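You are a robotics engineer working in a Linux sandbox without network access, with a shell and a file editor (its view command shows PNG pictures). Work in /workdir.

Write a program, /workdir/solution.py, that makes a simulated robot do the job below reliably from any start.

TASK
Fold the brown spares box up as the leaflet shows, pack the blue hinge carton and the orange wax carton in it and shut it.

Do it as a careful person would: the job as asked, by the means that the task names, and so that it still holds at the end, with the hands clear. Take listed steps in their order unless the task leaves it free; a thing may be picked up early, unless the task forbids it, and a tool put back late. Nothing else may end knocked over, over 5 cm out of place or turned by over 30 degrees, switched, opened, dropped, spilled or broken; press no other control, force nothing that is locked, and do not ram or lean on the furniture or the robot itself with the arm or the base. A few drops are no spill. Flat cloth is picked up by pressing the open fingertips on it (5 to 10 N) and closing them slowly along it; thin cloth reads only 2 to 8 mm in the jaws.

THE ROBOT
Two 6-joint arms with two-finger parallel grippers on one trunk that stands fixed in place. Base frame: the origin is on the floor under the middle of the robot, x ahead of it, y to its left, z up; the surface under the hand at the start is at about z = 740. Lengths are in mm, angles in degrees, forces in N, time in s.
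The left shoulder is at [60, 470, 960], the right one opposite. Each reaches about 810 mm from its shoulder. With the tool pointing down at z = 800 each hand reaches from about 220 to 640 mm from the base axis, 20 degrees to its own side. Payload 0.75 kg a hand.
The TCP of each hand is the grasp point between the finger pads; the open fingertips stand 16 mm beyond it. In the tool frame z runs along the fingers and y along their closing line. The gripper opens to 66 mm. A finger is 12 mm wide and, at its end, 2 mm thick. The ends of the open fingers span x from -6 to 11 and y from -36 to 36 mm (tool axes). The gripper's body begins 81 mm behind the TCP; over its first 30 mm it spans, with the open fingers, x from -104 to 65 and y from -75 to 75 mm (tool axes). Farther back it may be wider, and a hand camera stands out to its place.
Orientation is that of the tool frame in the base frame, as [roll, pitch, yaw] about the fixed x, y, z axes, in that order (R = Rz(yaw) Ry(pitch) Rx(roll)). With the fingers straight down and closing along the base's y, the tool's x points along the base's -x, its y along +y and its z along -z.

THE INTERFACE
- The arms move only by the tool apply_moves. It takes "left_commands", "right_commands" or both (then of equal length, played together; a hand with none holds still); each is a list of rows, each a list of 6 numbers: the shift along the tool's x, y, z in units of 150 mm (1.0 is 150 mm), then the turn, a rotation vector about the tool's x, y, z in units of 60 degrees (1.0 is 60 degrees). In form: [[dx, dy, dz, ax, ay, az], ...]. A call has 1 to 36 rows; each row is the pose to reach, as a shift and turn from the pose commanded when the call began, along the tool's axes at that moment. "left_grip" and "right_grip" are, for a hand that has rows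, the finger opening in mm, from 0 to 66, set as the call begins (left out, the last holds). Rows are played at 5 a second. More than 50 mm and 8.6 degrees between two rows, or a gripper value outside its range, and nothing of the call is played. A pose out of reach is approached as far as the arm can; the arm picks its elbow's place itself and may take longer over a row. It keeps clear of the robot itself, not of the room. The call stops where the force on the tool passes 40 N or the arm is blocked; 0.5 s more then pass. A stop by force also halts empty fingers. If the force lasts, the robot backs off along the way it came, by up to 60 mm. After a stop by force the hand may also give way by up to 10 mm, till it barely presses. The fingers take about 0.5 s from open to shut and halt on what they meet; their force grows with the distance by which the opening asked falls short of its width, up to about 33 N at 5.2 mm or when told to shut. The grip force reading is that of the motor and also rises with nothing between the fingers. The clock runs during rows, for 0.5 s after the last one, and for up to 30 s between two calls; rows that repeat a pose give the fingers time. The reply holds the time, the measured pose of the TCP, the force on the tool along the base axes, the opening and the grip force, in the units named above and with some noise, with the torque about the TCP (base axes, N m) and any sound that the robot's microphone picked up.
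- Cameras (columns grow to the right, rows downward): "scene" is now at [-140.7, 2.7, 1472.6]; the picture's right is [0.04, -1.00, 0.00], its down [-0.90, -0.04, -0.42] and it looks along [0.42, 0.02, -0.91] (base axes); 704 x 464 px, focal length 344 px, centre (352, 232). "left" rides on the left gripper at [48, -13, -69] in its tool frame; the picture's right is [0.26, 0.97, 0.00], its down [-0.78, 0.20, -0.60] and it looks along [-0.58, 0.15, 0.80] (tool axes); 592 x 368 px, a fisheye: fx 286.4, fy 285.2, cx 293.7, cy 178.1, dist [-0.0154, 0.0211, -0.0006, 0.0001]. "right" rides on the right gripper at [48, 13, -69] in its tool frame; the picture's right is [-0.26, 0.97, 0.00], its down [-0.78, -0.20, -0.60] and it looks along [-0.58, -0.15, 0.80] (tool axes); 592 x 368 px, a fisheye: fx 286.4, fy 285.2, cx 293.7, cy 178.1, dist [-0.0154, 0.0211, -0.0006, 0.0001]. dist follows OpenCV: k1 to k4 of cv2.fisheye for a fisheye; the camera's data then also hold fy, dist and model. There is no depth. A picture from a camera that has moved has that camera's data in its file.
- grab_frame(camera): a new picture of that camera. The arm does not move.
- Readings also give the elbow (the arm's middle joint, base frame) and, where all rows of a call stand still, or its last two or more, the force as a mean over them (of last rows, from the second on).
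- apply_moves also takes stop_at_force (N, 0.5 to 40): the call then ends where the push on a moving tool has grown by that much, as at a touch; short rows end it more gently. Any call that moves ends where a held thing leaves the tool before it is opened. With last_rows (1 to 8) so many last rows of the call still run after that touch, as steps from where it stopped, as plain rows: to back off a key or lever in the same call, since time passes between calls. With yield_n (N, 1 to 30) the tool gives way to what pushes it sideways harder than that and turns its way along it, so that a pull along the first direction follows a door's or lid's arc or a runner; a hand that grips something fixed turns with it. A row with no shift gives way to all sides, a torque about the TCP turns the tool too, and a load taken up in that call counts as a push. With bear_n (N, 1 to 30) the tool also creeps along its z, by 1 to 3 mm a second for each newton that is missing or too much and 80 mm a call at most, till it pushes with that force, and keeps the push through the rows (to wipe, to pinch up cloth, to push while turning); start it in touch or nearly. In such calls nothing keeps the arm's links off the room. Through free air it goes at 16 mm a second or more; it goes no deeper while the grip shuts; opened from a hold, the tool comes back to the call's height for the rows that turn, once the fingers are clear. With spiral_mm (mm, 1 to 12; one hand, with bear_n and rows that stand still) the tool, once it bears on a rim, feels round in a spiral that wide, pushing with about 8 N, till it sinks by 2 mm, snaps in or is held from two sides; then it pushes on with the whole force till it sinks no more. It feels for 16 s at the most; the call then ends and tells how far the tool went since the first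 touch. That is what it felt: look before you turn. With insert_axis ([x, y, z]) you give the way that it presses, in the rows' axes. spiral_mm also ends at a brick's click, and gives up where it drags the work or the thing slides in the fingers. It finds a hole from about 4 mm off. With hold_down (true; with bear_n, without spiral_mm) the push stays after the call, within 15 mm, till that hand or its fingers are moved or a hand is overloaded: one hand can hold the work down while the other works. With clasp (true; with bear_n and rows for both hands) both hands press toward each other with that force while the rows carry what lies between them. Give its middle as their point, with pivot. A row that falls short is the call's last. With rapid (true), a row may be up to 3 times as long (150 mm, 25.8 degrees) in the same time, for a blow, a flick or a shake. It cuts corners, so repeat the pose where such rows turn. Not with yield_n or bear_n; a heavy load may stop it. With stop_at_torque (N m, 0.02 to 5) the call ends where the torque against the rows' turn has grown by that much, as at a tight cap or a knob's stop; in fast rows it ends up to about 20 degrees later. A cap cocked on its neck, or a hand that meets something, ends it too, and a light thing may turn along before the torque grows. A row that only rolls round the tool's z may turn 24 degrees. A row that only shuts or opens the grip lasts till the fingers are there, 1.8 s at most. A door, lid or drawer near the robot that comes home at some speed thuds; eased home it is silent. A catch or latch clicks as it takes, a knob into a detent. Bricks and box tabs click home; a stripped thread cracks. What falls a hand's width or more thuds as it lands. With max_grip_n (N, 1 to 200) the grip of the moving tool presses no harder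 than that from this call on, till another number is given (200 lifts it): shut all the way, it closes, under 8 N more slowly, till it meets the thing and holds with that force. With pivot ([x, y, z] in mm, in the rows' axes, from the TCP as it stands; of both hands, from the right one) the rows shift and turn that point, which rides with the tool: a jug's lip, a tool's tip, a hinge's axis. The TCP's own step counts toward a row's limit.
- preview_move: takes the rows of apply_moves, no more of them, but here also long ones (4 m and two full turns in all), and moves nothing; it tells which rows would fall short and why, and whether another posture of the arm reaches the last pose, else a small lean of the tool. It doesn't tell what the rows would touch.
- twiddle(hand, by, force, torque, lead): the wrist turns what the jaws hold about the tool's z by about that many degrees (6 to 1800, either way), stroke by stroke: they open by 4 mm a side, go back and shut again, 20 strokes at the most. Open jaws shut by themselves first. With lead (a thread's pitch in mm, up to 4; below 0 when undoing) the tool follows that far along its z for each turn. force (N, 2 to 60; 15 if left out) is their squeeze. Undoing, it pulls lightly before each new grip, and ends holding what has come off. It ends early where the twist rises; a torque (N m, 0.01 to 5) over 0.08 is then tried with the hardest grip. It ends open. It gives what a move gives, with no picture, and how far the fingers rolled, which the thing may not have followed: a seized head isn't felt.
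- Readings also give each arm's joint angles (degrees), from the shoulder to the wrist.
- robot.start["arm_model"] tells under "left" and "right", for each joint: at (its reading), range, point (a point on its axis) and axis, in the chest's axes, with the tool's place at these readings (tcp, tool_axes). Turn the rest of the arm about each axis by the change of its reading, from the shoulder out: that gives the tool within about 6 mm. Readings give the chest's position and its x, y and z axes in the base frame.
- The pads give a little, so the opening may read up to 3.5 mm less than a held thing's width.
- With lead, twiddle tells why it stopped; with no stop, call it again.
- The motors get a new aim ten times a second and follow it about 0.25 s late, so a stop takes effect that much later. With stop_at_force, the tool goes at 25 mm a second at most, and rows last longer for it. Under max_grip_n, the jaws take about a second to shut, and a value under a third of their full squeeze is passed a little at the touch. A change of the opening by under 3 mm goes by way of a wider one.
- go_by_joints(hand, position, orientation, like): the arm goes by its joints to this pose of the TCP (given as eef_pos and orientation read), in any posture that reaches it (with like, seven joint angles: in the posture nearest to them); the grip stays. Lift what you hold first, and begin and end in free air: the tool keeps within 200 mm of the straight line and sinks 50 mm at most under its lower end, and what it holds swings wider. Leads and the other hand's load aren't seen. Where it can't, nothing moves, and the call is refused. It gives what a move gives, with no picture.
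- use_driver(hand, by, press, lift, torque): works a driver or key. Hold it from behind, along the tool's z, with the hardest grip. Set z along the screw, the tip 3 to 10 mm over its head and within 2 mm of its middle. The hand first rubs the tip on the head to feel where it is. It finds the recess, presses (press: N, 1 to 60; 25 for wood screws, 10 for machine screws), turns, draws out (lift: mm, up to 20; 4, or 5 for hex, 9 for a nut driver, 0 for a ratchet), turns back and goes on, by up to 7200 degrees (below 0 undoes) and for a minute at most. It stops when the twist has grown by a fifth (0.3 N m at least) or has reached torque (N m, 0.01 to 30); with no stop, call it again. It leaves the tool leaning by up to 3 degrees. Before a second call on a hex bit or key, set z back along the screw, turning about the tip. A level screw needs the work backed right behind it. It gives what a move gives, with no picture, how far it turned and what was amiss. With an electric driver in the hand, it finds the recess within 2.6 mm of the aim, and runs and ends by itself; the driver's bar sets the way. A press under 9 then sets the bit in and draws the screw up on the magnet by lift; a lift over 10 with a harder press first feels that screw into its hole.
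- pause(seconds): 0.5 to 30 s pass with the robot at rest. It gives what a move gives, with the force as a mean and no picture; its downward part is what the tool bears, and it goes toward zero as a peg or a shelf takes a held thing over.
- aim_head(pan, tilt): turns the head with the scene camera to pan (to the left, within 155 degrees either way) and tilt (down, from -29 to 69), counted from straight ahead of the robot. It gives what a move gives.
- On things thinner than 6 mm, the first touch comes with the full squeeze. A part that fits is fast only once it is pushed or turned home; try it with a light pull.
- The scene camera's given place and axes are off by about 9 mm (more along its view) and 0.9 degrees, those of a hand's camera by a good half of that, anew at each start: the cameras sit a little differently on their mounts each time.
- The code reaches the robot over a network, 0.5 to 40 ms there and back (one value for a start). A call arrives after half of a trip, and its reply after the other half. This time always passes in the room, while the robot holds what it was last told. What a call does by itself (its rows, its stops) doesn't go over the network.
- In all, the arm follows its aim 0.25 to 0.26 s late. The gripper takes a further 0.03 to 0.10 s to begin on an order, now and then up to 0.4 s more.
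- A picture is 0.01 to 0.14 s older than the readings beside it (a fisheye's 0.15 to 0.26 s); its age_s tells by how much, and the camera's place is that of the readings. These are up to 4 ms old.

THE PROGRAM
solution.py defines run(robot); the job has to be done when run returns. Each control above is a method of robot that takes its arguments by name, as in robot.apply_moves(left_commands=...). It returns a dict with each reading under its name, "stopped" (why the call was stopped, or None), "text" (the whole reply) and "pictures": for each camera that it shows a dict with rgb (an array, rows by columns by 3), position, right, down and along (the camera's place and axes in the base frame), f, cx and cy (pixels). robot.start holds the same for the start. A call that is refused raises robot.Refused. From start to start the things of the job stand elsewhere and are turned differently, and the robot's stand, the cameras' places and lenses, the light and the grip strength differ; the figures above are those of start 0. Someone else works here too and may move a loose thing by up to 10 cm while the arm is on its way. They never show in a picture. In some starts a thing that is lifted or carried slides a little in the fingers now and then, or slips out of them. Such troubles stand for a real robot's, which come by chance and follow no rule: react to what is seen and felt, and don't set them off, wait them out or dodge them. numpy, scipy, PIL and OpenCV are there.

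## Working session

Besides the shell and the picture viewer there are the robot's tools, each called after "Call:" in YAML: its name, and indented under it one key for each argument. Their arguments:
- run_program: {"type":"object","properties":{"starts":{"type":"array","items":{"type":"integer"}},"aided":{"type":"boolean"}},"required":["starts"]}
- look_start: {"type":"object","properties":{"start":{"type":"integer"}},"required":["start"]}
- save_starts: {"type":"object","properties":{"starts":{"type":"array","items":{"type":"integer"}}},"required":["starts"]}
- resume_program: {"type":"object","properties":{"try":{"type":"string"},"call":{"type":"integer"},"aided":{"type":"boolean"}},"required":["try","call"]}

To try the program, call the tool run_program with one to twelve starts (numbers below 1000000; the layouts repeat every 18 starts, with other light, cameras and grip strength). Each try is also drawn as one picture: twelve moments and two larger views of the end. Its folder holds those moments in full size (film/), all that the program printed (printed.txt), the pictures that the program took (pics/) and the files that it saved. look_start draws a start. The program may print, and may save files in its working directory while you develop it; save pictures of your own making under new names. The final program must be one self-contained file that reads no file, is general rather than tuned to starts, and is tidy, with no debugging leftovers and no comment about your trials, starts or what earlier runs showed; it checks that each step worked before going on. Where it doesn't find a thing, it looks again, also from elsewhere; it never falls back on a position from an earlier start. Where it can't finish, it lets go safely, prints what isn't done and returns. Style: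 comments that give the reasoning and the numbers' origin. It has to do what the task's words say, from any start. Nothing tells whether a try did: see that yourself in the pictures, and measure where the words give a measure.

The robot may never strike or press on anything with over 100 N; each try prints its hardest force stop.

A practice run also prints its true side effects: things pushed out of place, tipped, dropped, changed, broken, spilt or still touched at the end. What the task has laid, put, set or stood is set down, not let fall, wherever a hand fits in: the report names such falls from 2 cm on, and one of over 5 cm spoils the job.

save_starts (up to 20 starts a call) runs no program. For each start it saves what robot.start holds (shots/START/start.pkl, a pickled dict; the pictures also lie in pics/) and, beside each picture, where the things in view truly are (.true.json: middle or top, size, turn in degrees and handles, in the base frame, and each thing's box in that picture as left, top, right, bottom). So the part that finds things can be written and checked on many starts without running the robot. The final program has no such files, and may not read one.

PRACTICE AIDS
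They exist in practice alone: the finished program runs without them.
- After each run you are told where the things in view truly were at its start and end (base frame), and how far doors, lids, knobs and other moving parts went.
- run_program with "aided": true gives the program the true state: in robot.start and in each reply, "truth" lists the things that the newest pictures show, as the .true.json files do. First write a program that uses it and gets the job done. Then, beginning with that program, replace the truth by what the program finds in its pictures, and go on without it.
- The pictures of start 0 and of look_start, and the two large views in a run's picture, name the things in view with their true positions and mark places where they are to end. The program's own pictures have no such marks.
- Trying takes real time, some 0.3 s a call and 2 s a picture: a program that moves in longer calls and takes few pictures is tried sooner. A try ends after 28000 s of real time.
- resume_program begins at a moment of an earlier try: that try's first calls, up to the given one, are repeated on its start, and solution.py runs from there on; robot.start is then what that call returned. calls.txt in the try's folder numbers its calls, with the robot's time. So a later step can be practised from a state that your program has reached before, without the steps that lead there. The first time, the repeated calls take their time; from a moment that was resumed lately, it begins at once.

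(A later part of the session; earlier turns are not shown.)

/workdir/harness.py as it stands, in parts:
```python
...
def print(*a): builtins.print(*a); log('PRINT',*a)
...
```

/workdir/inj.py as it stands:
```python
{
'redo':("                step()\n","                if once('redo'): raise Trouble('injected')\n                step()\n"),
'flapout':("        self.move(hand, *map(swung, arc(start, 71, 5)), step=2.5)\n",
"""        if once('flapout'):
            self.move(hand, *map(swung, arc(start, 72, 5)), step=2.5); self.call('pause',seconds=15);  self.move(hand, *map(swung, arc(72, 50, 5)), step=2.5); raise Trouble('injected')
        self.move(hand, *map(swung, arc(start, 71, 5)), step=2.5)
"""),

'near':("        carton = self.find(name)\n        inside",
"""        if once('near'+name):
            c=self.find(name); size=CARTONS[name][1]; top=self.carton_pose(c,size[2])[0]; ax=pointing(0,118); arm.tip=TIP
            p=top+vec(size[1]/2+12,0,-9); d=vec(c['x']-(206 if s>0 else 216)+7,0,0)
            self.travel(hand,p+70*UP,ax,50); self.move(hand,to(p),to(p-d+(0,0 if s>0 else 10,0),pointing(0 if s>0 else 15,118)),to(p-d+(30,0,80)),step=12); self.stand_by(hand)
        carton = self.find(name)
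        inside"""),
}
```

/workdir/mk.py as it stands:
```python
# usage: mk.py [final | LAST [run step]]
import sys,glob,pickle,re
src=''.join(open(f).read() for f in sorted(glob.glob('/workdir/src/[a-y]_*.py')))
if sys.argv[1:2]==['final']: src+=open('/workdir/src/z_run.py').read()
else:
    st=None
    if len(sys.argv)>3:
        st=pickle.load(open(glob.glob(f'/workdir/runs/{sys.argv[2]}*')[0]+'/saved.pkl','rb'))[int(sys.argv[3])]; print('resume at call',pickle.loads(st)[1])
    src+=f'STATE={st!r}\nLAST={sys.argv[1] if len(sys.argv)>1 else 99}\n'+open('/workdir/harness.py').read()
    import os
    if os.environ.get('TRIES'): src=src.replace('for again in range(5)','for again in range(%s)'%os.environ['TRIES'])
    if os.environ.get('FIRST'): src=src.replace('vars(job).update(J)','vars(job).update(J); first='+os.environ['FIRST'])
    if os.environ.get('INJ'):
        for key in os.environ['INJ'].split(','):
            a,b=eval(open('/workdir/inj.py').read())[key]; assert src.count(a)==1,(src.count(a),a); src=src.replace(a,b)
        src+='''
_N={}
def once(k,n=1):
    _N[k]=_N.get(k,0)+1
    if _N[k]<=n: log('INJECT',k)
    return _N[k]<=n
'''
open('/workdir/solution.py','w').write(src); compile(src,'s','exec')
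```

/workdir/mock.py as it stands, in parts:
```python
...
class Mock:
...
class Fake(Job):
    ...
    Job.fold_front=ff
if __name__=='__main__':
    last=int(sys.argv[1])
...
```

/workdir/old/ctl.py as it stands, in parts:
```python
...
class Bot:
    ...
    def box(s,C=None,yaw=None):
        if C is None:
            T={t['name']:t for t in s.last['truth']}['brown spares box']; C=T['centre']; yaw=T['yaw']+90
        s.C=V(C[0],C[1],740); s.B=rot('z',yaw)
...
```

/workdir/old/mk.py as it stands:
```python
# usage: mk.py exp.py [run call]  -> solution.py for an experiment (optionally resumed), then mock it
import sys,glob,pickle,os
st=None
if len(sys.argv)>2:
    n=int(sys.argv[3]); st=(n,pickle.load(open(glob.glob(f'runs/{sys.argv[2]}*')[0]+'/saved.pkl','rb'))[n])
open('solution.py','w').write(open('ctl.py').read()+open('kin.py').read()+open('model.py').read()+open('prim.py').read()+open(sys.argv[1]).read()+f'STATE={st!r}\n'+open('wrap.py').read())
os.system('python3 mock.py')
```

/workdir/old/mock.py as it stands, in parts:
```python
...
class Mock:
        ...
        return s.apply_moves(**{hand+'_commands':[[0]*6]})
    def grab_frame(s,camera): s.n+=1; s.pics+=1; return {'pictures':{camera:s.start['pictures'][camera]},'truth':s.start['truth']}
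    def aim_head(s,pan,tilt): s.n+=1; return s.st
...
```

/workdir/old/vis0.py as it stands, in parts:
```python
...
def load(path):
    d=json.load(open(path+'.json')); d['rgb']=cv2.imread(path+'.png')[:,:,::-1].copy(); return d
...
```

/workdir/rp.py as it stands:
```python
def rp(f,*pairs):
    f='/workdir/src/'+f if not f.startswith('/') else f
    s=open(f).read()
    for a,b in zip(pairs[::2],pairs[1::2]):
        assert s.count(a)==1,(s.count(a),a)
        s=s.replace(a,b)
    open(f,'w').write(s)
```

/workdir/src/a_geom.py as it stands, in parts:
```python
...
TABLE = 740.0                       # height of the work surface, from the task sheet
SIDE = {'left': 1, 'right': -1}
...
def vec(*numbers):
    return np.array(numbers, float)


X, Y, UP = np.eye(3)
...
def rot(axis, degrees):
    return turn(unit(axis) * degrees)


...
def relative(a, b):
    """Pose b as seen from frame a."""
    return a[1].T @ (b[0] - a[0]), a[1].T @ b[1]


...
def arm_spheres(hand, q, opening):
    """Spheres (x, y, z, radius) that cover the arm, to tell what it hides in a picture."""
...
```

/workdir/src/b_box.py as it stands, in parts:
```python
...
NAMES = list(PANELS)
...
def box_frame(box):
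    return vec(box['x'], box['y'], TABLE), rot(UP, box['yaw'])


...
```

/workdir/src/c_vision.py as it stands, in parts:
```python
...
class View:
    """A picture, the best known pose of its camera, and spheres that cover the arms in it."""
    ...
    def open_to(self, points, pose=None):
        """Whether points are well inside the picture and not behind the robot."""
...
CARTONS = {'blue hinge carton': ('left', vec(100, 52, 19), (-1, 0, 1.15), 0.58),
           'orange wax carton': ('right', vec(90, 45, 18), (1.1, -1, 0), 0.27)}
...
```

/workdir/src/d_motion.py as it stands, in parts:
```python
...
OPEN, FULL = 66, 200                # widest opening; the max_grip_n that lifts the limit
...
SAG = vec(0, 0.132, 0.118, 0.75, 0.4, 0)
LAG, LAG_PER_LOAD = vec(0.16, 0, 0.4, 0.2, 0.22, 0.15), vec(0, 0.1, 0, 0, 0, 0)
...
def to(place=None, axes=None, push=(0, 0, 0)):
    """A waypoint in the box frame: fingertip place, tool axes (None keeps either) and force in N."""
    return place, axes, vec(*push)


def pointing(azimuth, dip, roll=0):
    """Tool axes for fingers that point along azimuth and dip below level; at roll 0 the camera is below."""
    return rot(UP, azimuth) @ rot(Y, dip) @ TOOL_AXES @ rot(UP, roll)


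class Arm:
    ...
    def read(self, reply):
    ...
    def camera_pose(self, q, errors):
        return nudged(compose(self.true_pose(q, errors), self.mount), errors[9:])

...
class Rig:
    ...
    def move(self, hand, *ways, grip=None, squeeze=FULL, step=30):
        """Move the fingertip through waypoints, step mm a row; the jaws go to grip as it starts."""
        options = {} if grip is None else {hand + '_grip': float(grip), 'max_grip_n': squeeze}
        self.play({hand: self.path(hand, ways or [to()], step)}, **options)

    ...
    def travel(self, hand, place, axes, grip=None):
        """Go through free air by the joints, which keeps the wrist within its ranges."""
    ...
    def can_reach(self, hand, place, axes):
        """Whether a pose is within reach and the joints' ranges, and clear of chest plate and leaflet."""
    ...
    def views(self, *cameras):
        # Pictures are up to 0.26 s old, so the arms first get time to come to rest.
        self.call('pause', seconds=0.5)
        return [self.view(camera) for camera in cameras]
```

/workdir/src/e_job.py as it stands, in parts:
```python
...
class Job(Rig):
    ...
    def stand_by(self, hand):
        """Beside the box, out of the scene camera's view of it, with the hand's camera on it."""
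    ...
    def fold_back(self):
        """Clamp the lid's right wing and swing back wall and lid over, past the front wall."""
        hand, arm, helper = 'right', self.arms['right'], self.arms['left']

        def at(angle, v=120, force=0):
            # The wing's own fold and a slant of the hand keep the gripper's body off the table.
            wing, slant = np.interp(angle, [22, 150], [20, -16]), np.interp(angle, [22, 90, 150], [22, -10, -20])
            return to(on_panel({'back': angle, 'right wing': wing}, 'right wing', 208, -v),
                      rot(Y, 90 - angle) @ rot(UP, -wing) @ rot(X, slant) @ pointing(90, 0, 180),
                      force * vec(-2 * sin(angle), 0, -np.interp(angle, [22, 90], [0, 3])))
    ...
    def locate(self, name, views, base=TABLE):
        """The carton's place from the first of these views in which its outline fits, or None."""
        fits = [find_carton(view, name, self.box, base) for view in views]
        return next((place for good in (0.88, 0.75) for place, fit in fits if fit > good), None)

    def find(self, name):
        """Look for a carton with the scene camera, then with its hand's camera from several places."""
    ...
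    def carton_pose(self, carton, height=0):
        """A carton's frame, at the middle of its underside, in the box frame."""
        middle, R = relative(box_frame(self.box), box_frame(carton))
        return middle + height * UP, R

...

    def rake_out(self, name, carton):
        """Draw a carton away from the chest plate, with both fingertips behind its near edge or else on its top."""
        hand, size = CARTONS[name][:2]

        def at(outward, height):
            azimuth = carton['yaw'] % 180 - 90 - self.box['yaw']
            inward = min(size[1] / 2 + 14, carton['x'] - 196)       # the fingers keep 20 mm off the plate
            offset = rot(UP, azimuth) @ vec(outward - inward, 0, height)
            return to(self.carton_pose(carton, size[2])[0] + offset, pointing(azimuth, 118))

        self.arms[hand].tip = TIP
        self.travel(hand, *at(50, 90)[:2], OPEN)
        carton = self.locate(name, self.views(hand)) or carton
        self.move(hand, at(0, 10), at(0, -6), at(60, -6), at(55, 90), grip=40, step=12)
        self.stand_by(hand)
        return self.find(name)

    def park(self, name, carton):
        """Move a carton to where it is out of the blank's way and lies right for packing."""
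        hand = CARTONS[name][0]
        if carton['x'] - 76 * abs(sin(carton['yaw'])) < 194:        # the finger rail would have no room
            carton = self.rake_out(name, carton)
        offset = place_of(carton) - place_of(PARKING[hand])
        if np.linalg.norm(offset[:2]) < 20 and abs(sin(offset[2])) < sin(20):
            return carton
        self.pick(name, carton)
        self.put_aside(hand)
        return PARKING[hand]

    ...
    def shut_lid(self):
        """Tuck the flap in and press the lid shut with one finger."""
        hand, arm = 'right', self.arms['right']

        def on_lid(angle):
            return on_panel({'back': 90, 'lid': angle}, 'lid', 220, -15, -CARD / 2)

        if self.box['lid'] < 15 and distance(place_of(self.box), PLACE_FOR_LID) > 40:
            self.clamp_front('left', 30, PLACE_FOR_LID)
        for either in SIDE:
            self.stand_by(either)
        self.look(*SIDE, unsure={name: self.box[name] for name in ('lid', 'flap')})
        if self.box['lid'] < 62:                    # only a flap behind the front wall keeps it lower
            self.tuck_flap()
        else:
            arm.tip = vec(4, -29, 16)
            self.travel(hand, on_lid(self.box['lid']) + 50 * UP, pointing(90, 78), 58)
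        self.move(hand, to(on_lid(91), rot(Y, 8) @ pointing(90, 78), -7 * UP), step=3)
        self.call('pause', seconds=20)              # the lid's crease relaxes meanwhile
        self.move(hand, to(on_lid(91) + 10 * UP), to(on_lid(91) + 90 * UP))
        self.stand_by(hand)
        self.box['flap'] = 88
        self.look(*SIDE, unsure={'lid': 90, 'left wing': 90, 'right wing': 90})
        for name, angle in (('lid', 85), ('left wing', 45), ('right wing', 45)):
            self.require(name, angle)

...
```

Call:
resume_program:
  try: "090_start47"
  call: 395
  aided: true

```text
start 47: the program ran to its end; ended at 890 s after 140 calls; force stops 0; side effects: none; picture: runs/092_start47/film.png
truly, at the start (base frame, mm): brown spares box middle [358.0, 20.0, 741.0], turned -63.0 degrees; blue hinge carton middle [368.0, 291.0, 749.0], turned 166.0 degrees; brown spares box inside top [362.0, 22.0, 743.0], turned -63.0 degrees; orange wax carton middle [398.0, -280.0, 749.0], turned 38.0 degrees; brown spares box left outer wall middle [294.0, 144.0, 741.0], turned to 0.0 degrees (shut 90.0, open 0.0); brown spares box left wall top middle [278.0, 175.0, 741.0], turned to 0.0 degrees (shut 90.0, open 0.0); brown spares box left back ear middle [382.0, 184.0, 741.0], turned to 0.0 degrees (shut 90.0, open 0.0); brown spares box left inner wall middle [262.0, 206.0, 741.0], turned to 0.0 degrees (shut 90.0, open 0.0); brown spares box right front ear middle [334.0, -144.0, 741.0], turned to -0.0 degrees (shut 90.0, open 0.0); brown spares box left front ear middle [210.0, 95.0, 741.0], turned to -0.0 degrees (shut 90.0, open 0.0); brown spares box right outer wall middle [422.0, -104.0, 741.0], turned to 0.0 degrees (shut 90.0, open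 0.0); brown spares box right wall top middle [438.0, -135.0, 741.0], turned to 0.0 degrees (shut 90.0, open 0.0); brown spares box back wall middle [445.0, 65.0, 741.0], turned to -0.0 degrees (shut 90.0, open 0.0); brown spares box front wall middle [271.0, -25.0, 741.0], turned to 0.0 degrees (shut 90.0, open 0.0); brown spares box right inner wall middle [454.0, -166.0, 741.0], turned to 0.0 degrees (shut 90.0, open 0.0); brown spares box left lid wing middle [477.0, 217.0, 741.0], turned to 0.0 degrees (shut 90.0, open 0.0)
truly, at the end (base frame, mm): brown spares box middle [426.0, -3.0, 741.0], turned -91.0 degrees; blue hinge carton middle [208.0, 437.0, 749.0], turned 89.0 degrees; brown spares box inside top [430.0, -3.0, 743.0], turned -91.0 degrees; orange wax carton middle [284.0, -292.0, 749.0], turned 90.0 degrees; brown spares box left lid wing middle [503.0, 116.0, 871.0], turned to 0.1 degrees (shut 90.0, open 0.0); brown spares box right lid wing middle [501.0, -125.0, 871.0], turned to -2.8 degrees (shut 90.0, open 0.0); brown spares box left wall top middle [428.0, 102.0, 804.0], turned to 91.5 degrees (shut 90.0, open 0.0); brown spares box right wall top middle [425.0, -108.0, 804.0], turned to 91.5 degrees (shut 90.0, open 0.0); brown spares box left outer wall middle [428.0, 105.0, 773.0], turned to 89.6 degrees (shut 90.0, open 0.0); brown spares box right outer wall middle [425.0, -112.0, 773.0], turned to 89.6 degrees (shut 90.0, open 0.0); brown spares box left inner wall middle [427.0, 98.0, 773.0], turned to 87.9 degrees (shut 90.0, open 0.0); brown spares box right inner wall middle [425.0, -105.0, 773.0], turned to 87.9 degrees (shut 90.0, open 0.0); brown spares box left back ear middle [466.0, 101.0, 774.0], turned to 89.6 degrees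 (shut 90.0, open 0.0); brown spares box right back ear middle [464.0, -109.0, 774.0], turned to 89.6 degrees (shut 90.0, open 0.0); brown spares box tuck flap middle [507.0, -4.0, 962.0], turned to -0.0 degrees (shut 90.0, open 0.0); brown spares box front wall middle [360.0, -2.0, 773.0], turned to 89.8 degrees (shut 90.0, open 0.0)
truly, parts that move: brown spares box left outer wall turns from 90 (shut) to 0 (open) degrees: 0 at the start, 0 to 89.6 on the way, 89.6 at the end; brown spares box left wall top turns from 90 (shut) to 0 (open) degrees: 0 at the start, 0 to 91.5 on the way, 91.5 at the end; brown spares box left back ear turns from 90 (shut) to 0 (open) degrees: 0 at the start, 0 to 89.6 on the way, 89.6 at the end; brown spares box left inner wall turns from 90 (shut) to 0 (open) degrees: 0 at the start, 0 to 87.9 on the way, 87.9 at the end; brown spares box right front ear turns from 90 (shut) to 0 (open) degrees: -0 at the start, -0 to 89.6 on the way, 89.6 at the end; brown spares box left front ear turns from 90 (shut) to 0 (open) degrees: -0 at the start, -0 to -0 on the way, -0 at the end; brown spares box right outer wall turns from 90 (shut) to 0 (open) degrees: 0 at the start, 0 to 89.6 on the way, 89.6 at the end; brown spares box right wall top turns from 90 (shut) to 0 (open) degrees: 0 at the start, 0 to 91.5 on the way, 91.5 at the end
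Trying to pack the blue hinge carton: the blue hinge carton is not to be seen
Trying to pack the blue hinge carton: the blue hinge carton is not to be seen
Trying to pack the blue hinge carton: the blue hinge carton is not to be seen
Trying to pack the blue hinge carton: the blue hinge carton is not to be seen
Trying to pack the blue hinge carton: the blue hinge carton is not to be seen
gave up pack the blue hinge carton
```

```bash
cd /workdir && cut -c1-150 runs/092_start47/log.txt | grep -v -E "set_down|packed|LOOK|carry|pick:|stand_by"
```

```text
STEP 14 pack the blue hinge carton after call 395 t=723
#396 let_go:6 R[-67 -61 31] e[ 1.5 -1.9 -1.4] F[-3 -4 6] w1.8/33 | x=426 y=-3 yaw=-1 rfe=90 front=90 ri=88 rt=92 ro=90 rbe=90 back=86 rw=-3 li=88 lt=9
#397 let_go:7 R[-103 -88 100] e[0.2 1.4 0.9] F[9 9 -3] w29.8/0 |
INJECT nearblue hinge carton
CARTON blue 0 [325.3 441.7  88.3] ([323.0, 437.0, 749.0], 90.0, 0) ['0.95']
#401~pack:14 L[-68 441 80] e[-0.1 -1.7 -0.4] F[-10 1 2] w49.7/0 |
#402 pack:14 L[-165 443 89] e[-0.4  0.6 -0.5] F[0 -1 -8] w49.7/0 |
CARTON blue 1 None ([208.0, 437.0, 749.0], 89.0, 0) ['0.00']
#406~find:9 L[-100 331 249] e[ 0.9  0.1 -0.6] F[2 -1 -6] w65.7/0 |
CARTON blue 3 None ([208.0, 437.0, 749.0], 89.0, 0) ['0.00', '0.00']
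#410~find:9 L[48 382 251] e[-0.5  0.5  1. ] F[-11 3 -4] w65.7/0 |
CARTON blue 5 None ([208.0, 437.0, 749.0], 89.0, 0) ['0.00', '0.00']
#414~find:9 L[-80 151 249] e[-0.3 -0.2 -0.7] F[-8 9 -4] w65.7/0 | lbe=90
CARTON blue 7 None ([208.0, 437.0, 749.0], 89.0, 0) ['0.00', '0.00']
PRINT Trying to pack the blue hinge carton: the blue hinge carton is not to be seen
BYJ 418 left back_off
#420 back_off:14 L[-80 150 250] e[ 0.  -0.1  0.1] F[0 0 -1] w65.7/0 |
#421 back_off:15 L[-80 150 250] e[ 0.  -0.   0.1] F[0 0 -2] w65.7/0 |
BYJ 422 right back_off
#424 back_off:14 R[-78 -289 190] e[0.  0.  0.1] F[1 -1 -1] w65.8/0 |
#425 back_off:15 R[-78 -289 190] e[0.  0.  0.1] F[0 -1 -1] w65.8/0 |
CARTON blue 11 None ([208.0, 437.0, 749.0], 89.0, 0) ['0.00']
#433~find:9 L[-101 330 250] e[ 0.2 -0.6 -0.2] F[2 -1 -6] w65.7/0 |
CARTON blue 13 None ([208.0, 437.0, 749.0], 89.0, 0) ['0.00', '0.00']
#437~find:9 L[49 382 250] e[ 0.2  0.8 -0. ] F[-11 2 -4] w65.7/0 |
CARTON blue 15 None ([208.0, 437.0, 749.0], 89.0, 0) ['0.00', '0.00']
#441~find:9 L[-82 150 250] e[-2.6 -0.1 -0.4] F[-6 5 -3] w65.7/0 |
CARTON blue 17 None ([208.0, 437.0, 749.0], 89.0, 0) ['0.00', '0.00']
PRINT Trying to pack the blue hinge carton: the blue hinge carton is not to be seen
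BYJ 445 left back_off
#447 back_off:14 L[-82 150 250] e[-0.   0.1  0. ] F[3 -3 1] w65.7/0 |
#448 back_off:15 L[-82 150 250] e[-0.   0.1  0. ] F[3 -3 1] w65.7/0 |
BYJ 449 right back_off
#451 back_off:14 R[-73 -289 191] e[ 0.1 -0.   0. ] F[1 -1 -1] w65.8/0 |
#452 back_off:15 R[-73 -289 191] e[0.  0.  0.1] F[0 0 0] w65.8/0 |
CARTON blue 21 None ([208.0, 437.0, 749.0], 89.0, 0) ['0.00']
#460~find:9 L[-101 330 249] e[ 0.3 -0.2 -1.2] F[2 0 -7] w65.7/0 |
CARTON blue 23 None ([208.0, 437.0, 749.0], 89.0, 0) ['0.00', '0.00']
#464~find:9 L[48 382 248] e[ 0.4  0.8 -1.7] F[-12 2 -4] w65.7/0 |
CARTON blue 25 None ([208.0, 437.0, 749.0], 89.0, 0) ['0.00', '0.00']
#468~find:9 L[-81 150 250] e[-1.  -0.5 -0. ] F[-8 9 -4] w65.7/0 |
CARTON blue 27 None ([208.0, 437.0, 749.0], 89.0, 0) ['0.00', '0.00']
PRINT Trying to pack the blue hinge carton: the blue hinge carton is not to be seen
BYJ 472 left back_off
#474 back_off:14 L[-81 150 250] e[-0.2  0.2  0. ] F[3 -2 0] w65.7/0 |
#475 back_off:15 L[-81 150 250] e[-0.   0.1  0.1] F[2 -3 2] w65.7/0 |
BYJ 476 right back_off
#478 back_off:14 R[-78 -291 189] e[0.3 0.1 0.3] F[0 -1 -1] w65.8/0 |
#479 back_off:15 R[-78 -291 189] e[0.3 0.1 0.3] F[0 -1 0] w65.8/0 |
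CARTON blue 31 None ([208.0, 437.0, 749.0], 89.0, 0) ['0.00']
#487~find:9 L[-101 330 248] e[ 0.9 -0.2 -1.8] F[2 0 -6] w65.7/0 |
CARTON blue 33 None ([208.0, 437.0, 749.0], 89.0, 0) ['0.00', '0.00']
#491~find:9 L[46 381 250] e[-2.  -0.9  0.3] F[-11 3 -4] w65.7/0 |
CARTON blue 35 None ([208.0, 437.0, 749.0], 89.0, 0) ['0.00', '0.00']
#495~find:9 L[-82 149 250] e[-2.  -1.2  0.1] F[-7 7 -3] w65.7/0 |
CARTON blue 37 None ([208.0, 437.0, 749.0], 89.0, 0) ['0.00', '0.00']
PRINT Trying to pack the blue hinge carton: the blue hinge carton is not to be seen
BYJ 499 left back_off
#501 back_off:14 L[-81 149 250] e[-0.3 -0.3  0. ] F[3 -2 2] w65.7/0 |
#502 back_off:15 L[-81 149 250] e[-0.3 -0.3  0. ] F[2 -3 0] w65.7/0 |
BYJ 503 right back_off
#505 back_off:14 R[-73 -288 193] e[0. 0. 0.] F[-1 1 -2] w65.8/0 |
#506 back_off:15 R[-73 -288 193] e[-0.   0.   0.1] F[-1 1 -1] w65.8/0 |
CARTON blue 41 None ([208.0, 437.0, 749.0], 89.0, 0) ['0.00']
#514~find:9 L[-101 331 249] e[ 0.3  0.3 -0.9] F[2 1 -7] w65.7/0 |
CARTON blue 43 None ([208.0, 437.0, 749.0], 89.0, 0) ['0.00', '0.00']
#518~find:9 L[50 383 250] e[ 1.   1.5 -0.1] F[-5 0 0] w65.7/0 |
CARTON blue 45 None ([208.0, 437.0, 749.0], 89.0, 0) ['0.00', '0.00']
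#522~find:9 L[-81 149 250] e[-1.4 -1.   0.4] F[-5 7 -4] w65.7/0 |
CARTON blue 47 None ([208.0, 437.0, 749.0], 89.0, 0) ['0.00', '0.00']
PRINT Trying to pack the blue hinge carton: the blue hinge carton is not to be seen
BYJ 526 left back_off
#528 back_off:14 L[-81 150 251] e[-0.2  0.2  0. ] F[2 -2 2] w65.7/0 |
#529 back_off:15 L[-81 150 251] e[-0.2  0.2  0. ] F[2 -2 1] w65.7/0 |
BYJ 530 right back_off
#532 back_off:14 R[-79 -291 188] e[-0.   0.   0.1] F[-2 0 -2] w65.8/0 |
#533 back_off:15 R[-79 -291 188] e[0.  0.1 0.1] F[-3 0 -2] w65.8/0 |
PRINT gave up pack the blue hinge carton
PEAK MB 233 cpu 23.748290003
```

```bash
cd /workdir && cat > t8.py <<'EOF'
exec(open('/workdir/dv.py').read())
taken,looks=pickle.load(open('runs/092_start47/pics.pkl','rb'))
ims=[cv2.resize(cv2.imdecode(taken[i]['picture']['rgb'],1)[...,::-1],(592,368)) for i in (1,2,4,6)]
cv2.imwrite('v/x.png',np.vstack([np.hstack(ims[:2]),np.hstack(ims[2:])]))
EOF
python3 t8.py; sed -n '/^class View/,/def agreement/p' src/c_vision.py | head -80; sed -n '/^def arm_spheres/,/^$/p' src/*.py
```

```text
class View:
    """A picture, the best known pose of its camera, and spheres that cover the arms in it."""

    def __init__(self, picture, pose, spheres):
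        self.picture, self.pose = picture, pose
        # The spheres are kept in the camera's frame, where its own hand stays put.
        spheres = spheres[np.linalg.norm(spheres[:, :3] - pose[0], axis=1) > spheres[:, 3]]
        self.middles, self.radii = (spheres[:, :3] - pose[0]) @ pose[1], spheres[:, 3]
        self.fisheye = picture.get('model') == 'fisheye'
        # Halved, a hand camera's pixel covers about 2 mm of the box, as the scene camera's does.
        self.scale = 0.5 if self.fisheye else 1
        self.rgb = cv2.resize(np.ascontiguousarray(picture['rgb']), None, fx=self.scale, fy=self.scale,
                              interpolation=cv2.INTER_AREA)
        self.size = vec(*self.rgb.shape[1::-1])
        self.maps = line_maps(self.rgb)

    def pixels(self, points, pose=None):
        eye, R = pose or self.pose
        local, lens = (points - eye) @ R, self.picture
        if self.fisheye:
            radius = np.hypot(local[..., :1], local[..., 1:2]) + 1e-9
            angle = np.arctan2(radius, local[..., 2:])
            flat = local[..., :2] / radius * angle * np.polyval([*lens['dist'][::-1], 1], angle ** 2)
        else:
            flat = local[..., :2] / local[..., 2:]
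        return (flat * (lens['f'], lens.get('fy', lens['f'])) + (lens['cx'], lens['cy'])) * self.scale - 0.5

    def open_to(self, points, pose=None):
        """Whether points are well inside the picture and not behind the robot."""
        eye, R = pose or self.pose
        off_centre = np.abs(self.pixels(points, pose) - self.size / 2)
        inside = (off_centre < self.size / 2 - 8).all(1) & (np.linalg.norm(off_centre, axis=1) < self.size[0] / 2)
        rays, reach = unit(points - eye), np.linalg.norm(points - eye, axis=1)
        along = rays @ R @ self.middles.T
        miss = (self.middles ** 2).sum(1) - along ** 2
        behind_arm = ((miss < self.radii ** 2) & (along > 0) & (along < reach[:, None] + 10)).any(1)
        # The chest plate reaches to x = 170 and up to z = 840.
        height_at_plate = eye[2] + (170 - eye[0]) * rays[:, 2] / (rays[:, 0] + 1e-9)
        behind_chest = (points[:, 0] < 185) | ((eye[0] < 170) & (height_at_plate < 855))
        return inside & ~behind_arm & ~behind_chest

    def expected(self, shape, pose=None):
        """The marks that should show: their numbers, their places on the blank, their kinds of
        line, and +1 or -1 as their panel shows its inner or its outer face."""
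        eye = (pose or self.pose)[0]
        every = np.arange(len(MARK_PANEL))
        cut, crease, gap = (MARK_SORT == sort for sort in (CUT, CREASE, GAP))
        sight = np.einsum('nij,ni->nj', shape.turns[MARK_PANEL], eye - shape.points(every, MARK_PLACE))
        sense, outside = np.sign(sight[:, 2]), (sight * MARK_NORMAL).sum(1)
        fold = np.clip(shape.folds[MARK_PANEL], -100, 100) * crease
        # A cut edge shows its far corner against the background where its cut face is in sight,
        # else its near one. A crease shows its inner corner if both inner faces are in sight.
        inner = (sense > 0) & (sight[:, 2] * cos(fold) - outside * sin(fold) > 0)
        face = np.select([cut, gap, inner], [-sense * np.sign(outside), 0.7, 1], -1) * CARD / 2
        local = MARK_PLACE + face[:, None] * (UP - MARK_NORMAL * (sin(fold / 2) / cos(fold / 2))[:, None])
        points = shape.points(every, local)
        lying = (points[:, 2] < TABLE + 5) & (shape.turns[MARK_PANEL, 2, 2] > cos(10))
        kind = np.select([~cut & (np.abs(fold) < 10), lying], [DARK_LINE, COLOUR_STEP], ANY_EDGE)
        # Far or foreshortened marks are thinned out to about one in 3 pixels.
        spacing = np.linalg.norm(self.pixels(shape.points(every, local + 10 * MARK_TANGENT), pose)
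                                 - self.pixels(points, pose), axis=1)
        distinct = np.where(gap, lying & (spacing > 5), every * 0.618 % 1 < spacing / 3) & ~(lying & MARK_BLURRED)
        seen = distinct & self.open_to(points, pose) & ~shape.hides(eye, points)
        return every[seen], local[seen], kind[seen], sense[seen]

    def lines(self, shape, marks, local, sense, pose=None):
        """Pixel and outward normal in the picture of each mark."""
        points = shape.points(marks, local)
        pixels = self.pixels(points, pose)
        along = unit(self.pixels(points + shape.directions(marks, MARK_TANGENT[marks]), pose) - pixels)
        return pixels, along[:, ::-1] * (-1, 1) * sense[:, None]

    def profiles(self, kind, pixels, normals, offsets, twist=0):
        """Each mark's line map across the mark, for its own direction or one twist steps off it."""
        probes = pixels[:, None] + offsets[:, None] * normals[:, None]
        layers = map_numbers(kind, normals, twist)[:, None] + 0 * offsets
        return map_coordinates(self.maps, [layers, probes[..., 1], probes[..., 0]], float, order=1) / LEVELS

    def match(self, shape, span, pose=None):
        """For each expected mark the strongest fitting line within span pixels across it."""
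def arm_spheres(hand, q, opening):
    """Spheres (x, y, z, radius) that cover the arm, to tell what it hides in a picture."""
    (p, R), _, points = chain(hand, q)
    fingers = [(2, k * (opening / 2 + 0.27 * back), 16 - back, 9 + 0.32 * back)
               for k in (1, -1) for back in (0, 12, 26, 42, 60, 80)]
    body = [(0, -50, -96, 42), (0, 0, -96, 42), (0, 50, -96, 42), (50, -13 * SIDE[hand], -85, 30),
            (-88, 0, -125, 47), (0, 0, -150, 50), (0, 0, -200, 50)]
    spheres = [(*(p + R @ part[:3]), part[3]) for part in fingers + body]
    for a, b in ((points[1], points[2]), (points[2], points[3])):
        spheres += [(*middle, 45) for middle in np.linspace(a, b, 7)]
    return np.array(spheres)
```

View /workdir/v/x.png

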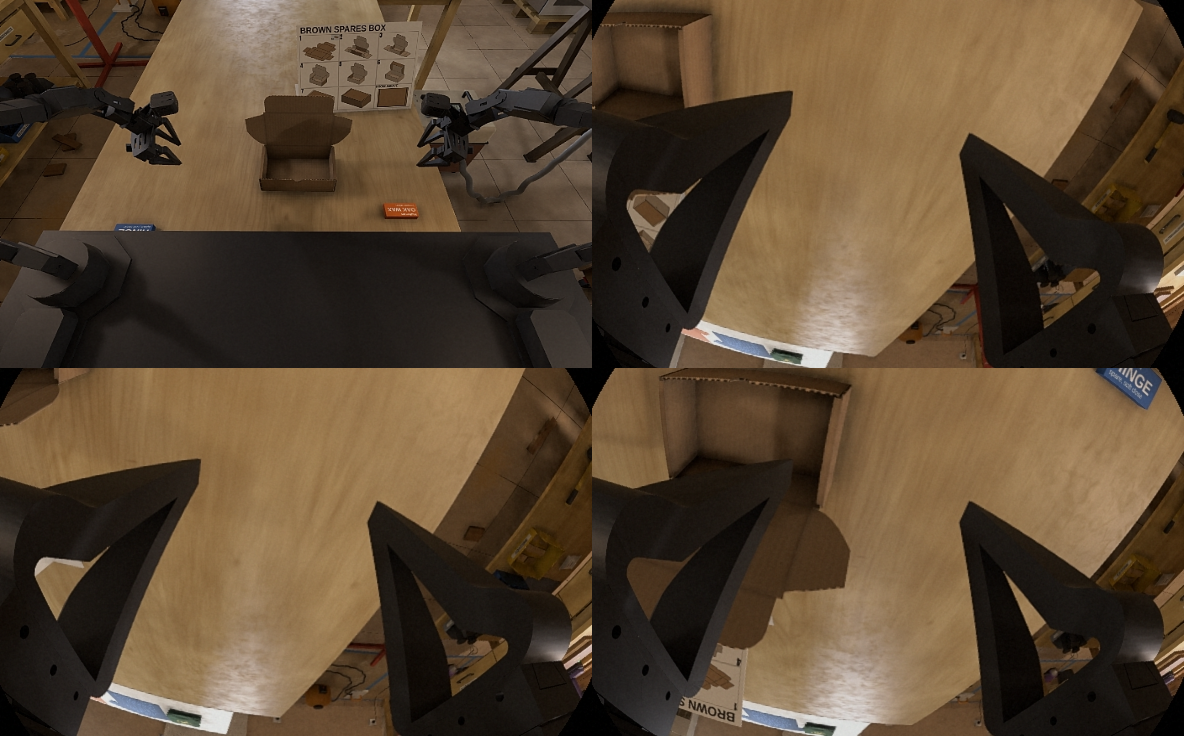

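```bash
cd /workdir && cat > t9.py <<'EOF'
import sys; sys.argv=['x']; src=open('mock.py').read(); exec(src[:src.index("if __name__")])
SAG*=0; LAG*=0; LAG_PER_LOAD*=0
m=Mock(11); job=m.job=Fake(m); job.box=dict(x=425,y=0,yaw=0,**{k:90 for k in NAMES[1:] if k not in ('lid','flap','left wing','right wing')})
for L in ([(330,330,85),(480,380,85),(350,150,85)],[(330,330,125),(450,380,110),(480,380,85),(320,150,120),(350,150,85)]):
  for name,(h,size,*_) in CARTONS.items():
    s=SIDE[h]; V=[]
    for e in SIDE: job.stand_by(e)
    for x,y,d in L:
        pose=relative(box_frame(job.box),(vec(x,y*s,TABLE+250),pointing(0,d))); job.travel(h,*pose,OPEN); a=job.arms[h]; print(job.can_reach(h,*pose),a.q.round())
        V.append(View(m.start['pictures'][h],a.camera_pose(a.q,a.errors),arm_spheres(h,a.q,66)))
    job.stand_by(h)
    G=np.array([(i,j,0) for i in np.linspace(-35,35,6) for j in np.linspace(-35,35,6)])
    for x in range(660,200,-40): print(x,''.join((lambda c:str(int(np.argmax(np.array(c)>.8))) if max(c)>.8 else '.')([v.open_to(G+(x,y*s,759)).mean() for v in V]) for y in range(0,600,20)))
EOF
python3 t9.py
```

```text
True [ 29. -12. 114.  -3.  74.  30.]
True [13. 11. 86. -1. 78. 13.]
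True [50. 12. 84. -4. 80. 50.]
660 .....22222222200000000000000..
620 .....222222222000000000000....
580 .1111111112222200000000001....
540 ....11111111111000000000111111
500 ......2222222..000000001111111
460 .....222222222.00000000..11111
420 000000000000000000000000020000
380 .....0000000000000000000000000
340 ............222222200000000000
300 .................2222222000000
260 .....................2222...00
220 ..............................
True [ 29. -12. 114.  -3.  74.  30.]
True [13. 11. 86. -1. 78. 13.]
True [50. 12. 84. -4. 80. 50.]
660 .....2222222220000000000000...
620 .....222222222000000000000....
580 .11111111111222000000000011...
540 ...111111111111000000000111111
500 ......2222222..000000001111111
460 0....222222222.00000000.211111
420 000000000000000000000000000000
380 ....00000000000000000000000000
340 ............222222000000000000
300 .................2222222000000
260 .....................222....00
220 ..............................
True [ 19.  13.  90.  12. 109.  20.]
  18 l travel:13 d405-far -10 at [ 620.  401. 1105.]
True [ 11.  24.  70.   4. 106.  11.]
  19 l travel:13 d405-far -5 at [ 615.  359. 1117.]
True [13. 11. 86. -1. 78. 13.]
True [ 41.  27.  68.  20. 108.  43.]
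True [50. 12. 84. -4. 80. 50.]
660 .....44444444444411111111111..
620 .....4444444444441111111111...
580 .22222222244444.2111111111....
540 ....22222222220000001111122222
500 .....3333333333000000000002222
460 .....4333333333000000000022222
420 444111111111111000000000111111
380 ......333333334000000001111111
340 ......333333344000000041111111
300 ......3333333..000000044444411
260 000000003333330000000003333333
220 000000000000000000000000000000
True [ 19.  13.  90.  12. 109.  20.]
  26 r travel:13 d405-far -10 at [ 620. -401. 1105.]
True [ 11.  24.  70.   4. 106.  11.]
  27 r travel:13 d405-far -5 at [ 615. -359. 1117.]
True [13. 11. 86. -1. 78. 13.]
True [ 41.  27.  68.  20. 108.  43.]
True [50. 12. 84. -4. 80. 50.]
660 .....44444444444411111111111..
620 .....44444444444.1111111111...
580 .22222222222444.21111111112...
540 ...222222222220000000000022222
500 .....3333333333000000000022222
460 ..1111333333333000000000022222
420 441111111111111000000000111111
380 ......333333334000000001111111
340 ......333333344000000041111111
300 ......3333333..000000044444411
260 000000003333330000000003333333
220 000000000000000000000000000000
```

```bash
cd /workdir && sed -i 's/^for L in .*/for L in ([(330,330,125),(330,330,85),(480,380,85),(350,150,85),(320,150,120)],):/' t9.py && python3 t9.py && python3 - <<'EOF'
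from rp import rp
rp('e_job.py', "for x, y in ((330, 330), (480, 380), (350, 150)):", "for x, y, dip in ((330, 330, 125), (330, 330, 85), (480, 380, 85), (350, 150, 85), (320, 150, 120)):", "TABLE + 250), pointing(0, 85)", "TABLE + 250), pointing(0, dip)",
'''"""Look for a carton with the scene camera, then with its hand's camera from several places."""''','''"""Look for a carton with the scene camera, then with its hand's camera all over that half of the table."""''')
EOF
INJ=near python3 mk.py 16 090_start47 14
```

```text
True [ 19.  13.  90.  12. 109.  20.]
True [ 29. -12. 114.  -3.  74.  30.]
True [13. 11. 86. -1. 78. 13.]
True [50. 12. 84. -4. 80. 50.]
True [ 41.  27.  68.  20. 108.  43.]
660 .....33333333311111111111111..
620 .....333333333111111111111....
580 .2222222223333311111111112....
540 ....22222222220000001111222222
500 .....4333333344000000000002222
460 .....3333333334000000000022222
420 111111111111111000000000131111
380 .....1111111111000000001111111
340 ......444444333000000011111111
300 ......4444444..000000033111111
260 000000004444440000000003344411
220 000000000000000000000000000000
True [ 19.  13.  90.  12. 109.  20.]
True [ 29. -12. 114.  -3.  74.  30.]
True [13. 11. 86. -1. 78. 13.]
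True [50. 12. 84. -4. 80. 50.]
True [ 41.  27.  68.  20. 108.  43.]
660 .....3333333331111111111111...
620 .....333333333111111111111....
580 .22222222222333111111111122...
540 ...222222222220000000000022222
500 .....4333333344000000000022222
460 1....3333333334000000000022222
420 111111111111111000000000111111
380 ....11111111111000000001111111
340 ......444444333000000011111111
300 ......4444444..000000033111111
260 000000004444440000000003444411
220 000000000000000000000000000000
resume at call 395
```

Call:
resume_program:
  try: "090_start47"
  call: 395
  aided: true

```text
start 47: the program ran to its end; ended at 885 s after 120 calls; force stops 5, the hardest at 49 N; side effects: none; picture: runs/093_start47/film.png
truly, at the start (base frame, mm): brown spares box middle [358.0, 20.0, 741.0], turned -63.0 degrees; blue hinge carton middle [368.0, 291.0, 749.0], turned 166.0 degrees; brown spares box inside top [362.0, 22.0, 743.0], turned -63.0 degrees; orange wax carton middle [398.0, -280.0, 749.0], turned 38.0 degrees; brown spares box left outer wall middle [294.0, 144.0, 741.0], turned to 0.0 degrees (shut 90.0, open 0.0); brown spares box left wall top middle [278.0, 175.0, 741.0], turned to 0.0 degrees (shut 90.0, open 0.0); brown spares box left back ear middle [382.0, 184.0, 741.0], turned to 0.0 degrees (shut 90.0, open 0.0); brown spares box left inner wall middle [262.0, 206.0, 741.0], turned to 0.0 degrees (shut 90.0, open 0.0); brown spares box right front ear middle [334.0, -144.0, 741.0], turned to -0.0 degrees (shut 90.0, open 0.0); brown spares box left front ear middle [210.0, 95.0, 741.0], turned to -0.0 degrees (shut 90.0, open 0.0); brown spares box right outer wall middle [422.0, -104.0, 741.0], turned to 0.0 degrees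 (shut 90.0, open 0.0); brown spares box right wall top middle [438.0, -135.0, 741.0], turned to 0.0 degrees (shut 90.0, open 0.0); brown spares box back wall middle [445.0, 65.0, 741.0], turned to -0.0 degrees (shut 90.0, open 0.0); brown spares box front wall middle [271.0, -25.0, 741.0], turned to 0.0 degrees (shut 90.0, open 0.0); brown spares box right inner wall middle [454.0, -166.0, 741.0], turned to 0.0 degrees (shut 90.0, open 0.0); brown spares box left lid wing middle [477.0, 217.0, 741.0], turned to 0.0 degrees (shut 90.0, open 0.0)
truly, at the end (base frame, mm): brown spares box middle [426.0, -3.0, 741.0], turned -91.0 degrees; blue hinge carton middle [206.0, 458.0, 749.0], turned 88.0 degrees; brown spares box inside top [430.0, -3.0, 743.0], turned -91.0 degrees; orange wax carton middle [284.0, -292.0, 749.0], turned 90.0 degrees; brown spares box left lid wing middle [503.0, 116.0, 871.0], turned to 0.1 degrees (shut 90.0, open 0.0); brown spares box right lid wing middle [501.0, -125.0, 871.0], turned to -2.8 degrees (shut 90.0, open 0.0); brown spares box left wall top middle [428.0, 102.0, 804.0], turned to 91.5 degrees (shut 90.0, open 0.0); brown spares box right wall top middle [425.0, -108.0, 804.0], turned to 91.5 degrees (shut 90.0, open 0.0); brown spares box left outer wall middle [428.0, 105.0, 773.0], turned to 89.6 degrees (shut 90.0, open 0.0); brown spares box right outer wall middle [425.0, -112.0, 773.0], turned to 89.6 degrees (shut 90.0, open 0.0); brown spares box left inner wall middle [427.0, 98.0, 773.0], turned to 87.9 degrees (shut 90.0, open 0.0); brown spares box right inner wall middle [425.0, -105.0, 773.0], turned to 87.9 degrees (shut 90.0, open 0.0); brown spares box left back ear middle [466.0, 101.0, 774.0], turned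 to 89.6 degrees (shut 90.0, open 0.0); brown spares box tuck flap middle [507.0, -4.0, 962.0], turned to -0.0 degrees (shut 90.0, open 0.0); brown spares box front wall middle [360.0, -2.0, 773.0], turned to 89.8 degrees (shut 90.0, open 0.0); brown spares box lid middle [501.0, -4.0, 869.0], turned to 0.3 degrees (shut 90.0, open 0.0)
truly, parts that move: brown spares box left outer wall turns from 90 (shut) to 0 (open) degrees: 0 at the start, 0 to 89.6 on the way, 89.6 at the end; brown spares box left wall top turns from 90 (shut) to 0 (open) degrees: 0 at the start, 0 to 91.5 on the way, 91.5 at the end; brown spares box left back ear turns from 90 (shut) to 0 (open) degrees: 0 at the start, 0 to 89.6 on the way, 89.6 at the end; brown spares box left inner wall turns from 90 (shut) to 0 (open) degrees: 0 at the start, 0 to 87.9 on the way, 87.9 at the end; brown spares box right front ear turns from 90 (shut) to 0 (open) degrees: -0 at the start, -0 to 89.6 on the way, 89.6 at the end; brown spares box left front ear turns from 90 (shut) to 0 (open) degrees: -0 at the start, -0 to -0 on the way, -0 at the end; brown spares box right outer wall turns from 90 (shut) to 0 (open) degrees: 0 at the start, 0 to 89.6 on the way, 89.6 at the end; brown spares box right wall top turns from 90 (shut) to 0 (open) degrees: 0 at the start, 0 to 91.5 on the way, 91.5 at the end
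Trying to pack the blue hinge carton: stopped in row 12 (left hand): the force on the tool passed its limit at 41 N (the readings are from after the stop); the commanded pose is now the measured one
Trying to pack the blue hinge carton: stopped in row 12 (left hand): the force on the tool passed its limit at 45 N (the readings are from after the stop); the commanded pose is now the measured one
Trying to pack the blue hinge carton: stopped in row 12 (left hand): the force on the tool passed its limit at 49 N (the readings are from after the stop); the commanded pose is now the measured one
Trying to pack the blue hinge carton: stopped in row 12 (left hand): the force on the tool passed its limit at 44 N (the readings are from after the stop); the commanded pose is now the measured one
Trying to pack the blue hinge carton: stopped in row 12 (left hand): the force on the tool passed its limit at 41 N (the readings are from after the stop); the commanded pose is now the measured one
gave up pack the blue hinge carton
```

```bash
cd /workdir && cut -c1-150 runs/093_start47/log.txt | grep -v -E "set_down|packed|LOOK|carry|pick:|stand_by|back_off" | head -50
```

```text
STEP 14 pack the blue hinge carton after call 395 t=723
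#396 let_go:6 R[-67 -61 31] e[ 1.5 -1.9 -1.4] F[-6 -7 5] w1.8/33 | x=426 y=-3 yaw=-1 rfe=90 front=90 ri=88 rt=92 ro=90 rbe=90 back=86 rw=-3 li=88 lt=9
#397 let_go:7 R[-104 -88 100] e[-0.2  1.6  0.5] F[9 9 -3] w29.8/0 |
INJECT nearblue hinge carton
CARTON blue 0 [325.4 441.7  88.4] ([323.0, 437.0, 749.0], 90.0, 0) ['0.95']
#401~pack:14 L[-68 441 80] e[ 0.4 -1.3 -0.5] F[-10 -1 2] w49.7/0 |
#402 pack:14 L[-164 443 90] e[ 0.1  0.4 -0.1] F[0 -1 -8] w49.7/0 |
CARTON blue 1 None ([208.0, 438.0, 749.0], 90.0, 0) ['0.00']
#406~find:9 L[-101 330 250] e[-0.1 -0.7  0.5] F[-11 4 -3] w65.7/0 |
CARTON blue 3 [207.7 439.8  89.9] ([208.0, 438.0, 749.0], 90.0, 0) ['0.99', '0.00']
#410~rake_out:11 L[-185 441 110] e[1.  0.8 1.4] F[10 -1 -4] w65.7/0 |
CARTON blue 4 [206.8 440.2  90. ] ([208.0, 438.0, 749.0], 90.0, 0) ['1.00']
STOP 413 stopped in row 12 (left hand): the force on the tool passed its limit at 41 N (the reading
#413 rake_out:13 L[-236 439 21] e[-55.2  -1.  -88.3] F[7 -1 5] w39.6/0 |
PRINT Trying to pack the blue hinge carton: stopped in row 12 (left hand): the force on the tool passed its limit at 41 N (the readings are from after
CARTON blue 8 None ([207.0, 445.0, 749.0], 89.0, 0) ['0.00']
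#429~find:9 L[-101 330 250] e[0.1 0.2 0.5] F[-10 4 -2] w65.7/0 | lbe=90
CARTON blue 10 [207.3 447.4  89.5] ([207.0, 445.0, 749.0], 89.0, 0) ['0.98', '0.00']
#433~rake_out:11 L[-186 448 110] e[-0.1  1.2  1. ] F[10 -1 -4] w65.7/0 |
CARTON blue 11 [206.4 446.3  88.8] ([207.0, 445.0, 749.0], 89.0, 0) ['0.98']
STOP 436 stopped in row 12 (left hand): the force on the tool passed its limit at 45 N (the reading
#436 rake_out:13 L[-236 446 21] e[-55.1   0.6 -88.2] F[7 -2 6] w39.6/0 |
PRINT Trying to pack the blue hinge carton: stopped in row 12 (left hand): the force on the tool passed its limit at 45 N (the readings are from after
CARTON blue 15 None ([207.0, 450.0, 749.0], 89.0, 0) ['0.00']
#452~find:9 L[-100 330 250] e[ 0.6  0.2 -0.2] F[-10 3 -2] w65.7/0 |
CARTON blue 17 [206.3 452.2  89.6] ([207.0, 450.0, 749.0], 89.0, 0) ['0.99', '0.00']
#456~rake_out:11 L[-184 453 108] e[ 1.3  1.  -1.1] F[9 -2 -4] w65.7/0 |
CARTON blue 18 [206.7 451.8  89.7] ([207.0, 450.0, 749.0], 89.0, 0) ['0.99']
STOP 459 stopped in row 12 (left hand): the force on the tool passed its limit at 49 N (the reading
#459 rake_out:13 L[-235 451 21] e[-54.7   0.3 -88.4] F[7 -2 5] w39.8/0 |
PRINT Trying to pack the blue hinge carton: stopped in row 12 (left hand): the force on the tool passed its limit at 49 N (the readings are from after
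CARTON blue 22 None ([207.0, 457.0, 749.0], 89.0, 0) ['0.00']
#475~find:9 L[-102 331 250] e[0.1 0.6 0.2] F[-10 3 -3] w65.7/0 |
CARTON blue 24 [207.  460.3  88.9] ([207.0, 457.0, 749.0], 89.0, 0) ['0.99', '0.00']
#479~rake_out:11 L[-189 459 109] e[-1.5  0.4  0.2] F[10 -1 -4] w65.7/0 |
CARTON blue 25 [206.7 458.   90.1] ([207.0, 457.0, 749.0], 89.0, 0) ['0.98']
STOP 482 stopped in row 12 (left hand): the force on the tool passed its limit at 44 N (the reading
#482 rake_out:13 L[-236 456 21] e[-54.   -0.9 -88.3] F[6 -2 6] w39.6/0 |
PRINT Trying to pack the blue hinge carton: stopped in row 12 (left hand): the force on the tool passed its limit at 44 N (the readings are from after
CARTON blue 29 None ([207.0, 456.0, 749.0], 88.0, 0) ['0.00']
#498~find:9 L[-102 329 251] e[ 0.  -0.7  0.8] F[-10 4 -2] w65.7/0 |
CARTON blue 31 [206.2 458.   89.2] ([207.0, 456.0, 749.0], 88.0, 0) ['1.00', '0.00']
#502~rake_out:11 L[-187 457 109] e[-0.   0.3  0.4] F[9 0 -4] w65.7/0 |
CARTON blue 32 [206.7 458.4  90.3] ([207.0, 456.0, 749.0], 88.0, 0) ['0.99']
STOP 505 stopped in row 12 (left hand): the force on the tool passed its limit at 41 N (the reading
#505 rake_out:13 L[-238 458 21] e[-55.5  -0.4 -88.4] F[7 -1 5] w39.6/0 |
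PRINT Trying to pack the blue hinge carton: stopped in row 12 (left hand): the force on the tool passed its limit at 41 N (the readings are from after
PRINT gave up pack the blue hinge carton
PEAK MB 225 cpu 18.088286383
```

```bash
cd /workdir && python3 - <<'EOF'
s=open('src/e_job.py').read()
a=s.index('    def rake_out'); b=s.index('    def park(self')
s=s[:a]+'''    def rake_out(self, name, carton):
        """Draw a carton away from the chest plate, with both fingertips over its near edge or else on its top."""
        hand, size = CARTONS[name][:2]

        def at(outward, height=0, force=0):
            R = rot(UP, carton['yaw'] % 180 - 90 - self.box['yaw'])
            overhang = min(14, carton['x'] - size[1] / 2 - 196)     # the fingers keep 20 mm off the plate
            offset = vec(outward - size[1] / 2 - overhang, 0, height - np.interp(overhang, [5, 14], [0, 7]))
            return to(self.carton_pose(carton, size[2])[0] + R @ offset, R @ pointing(0, 118), -force * UP)

        self.arms[hand].tip = vec(-3.3, 0, 16)
        self.travel(hand, *at(50, 90)[:2], OPEN)
        carton = self.locate(name, self.views(hand)) or carton
        self.move(hand, at(0, 12), at(0), at(0, 0, 10), at(60, 0, 10), at(60), at(55, 90), grip=40, step=12)
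        self.stand_by(hand)
        return self.find(name)

'''+s[b:]
s=s.replace("overhang = min(14, carton['x'] - size[1] / 2 - 196)     # the fingers keep 20 mm off the plate","overhang = min(10, carton['x'] - size[1] / 2 - 200)     # the fingers keep clear of the plate").replace("np.interp(overhang, [5, 14], [0, 7])","np.interp(overhang, [1, 10], [0, 9])")
open('src/e_job.py','w').write(s)
EOF
INJ=near TRIES=2 python3 mk.py 16 090_start47 14
```

```text
resume at call 395
```

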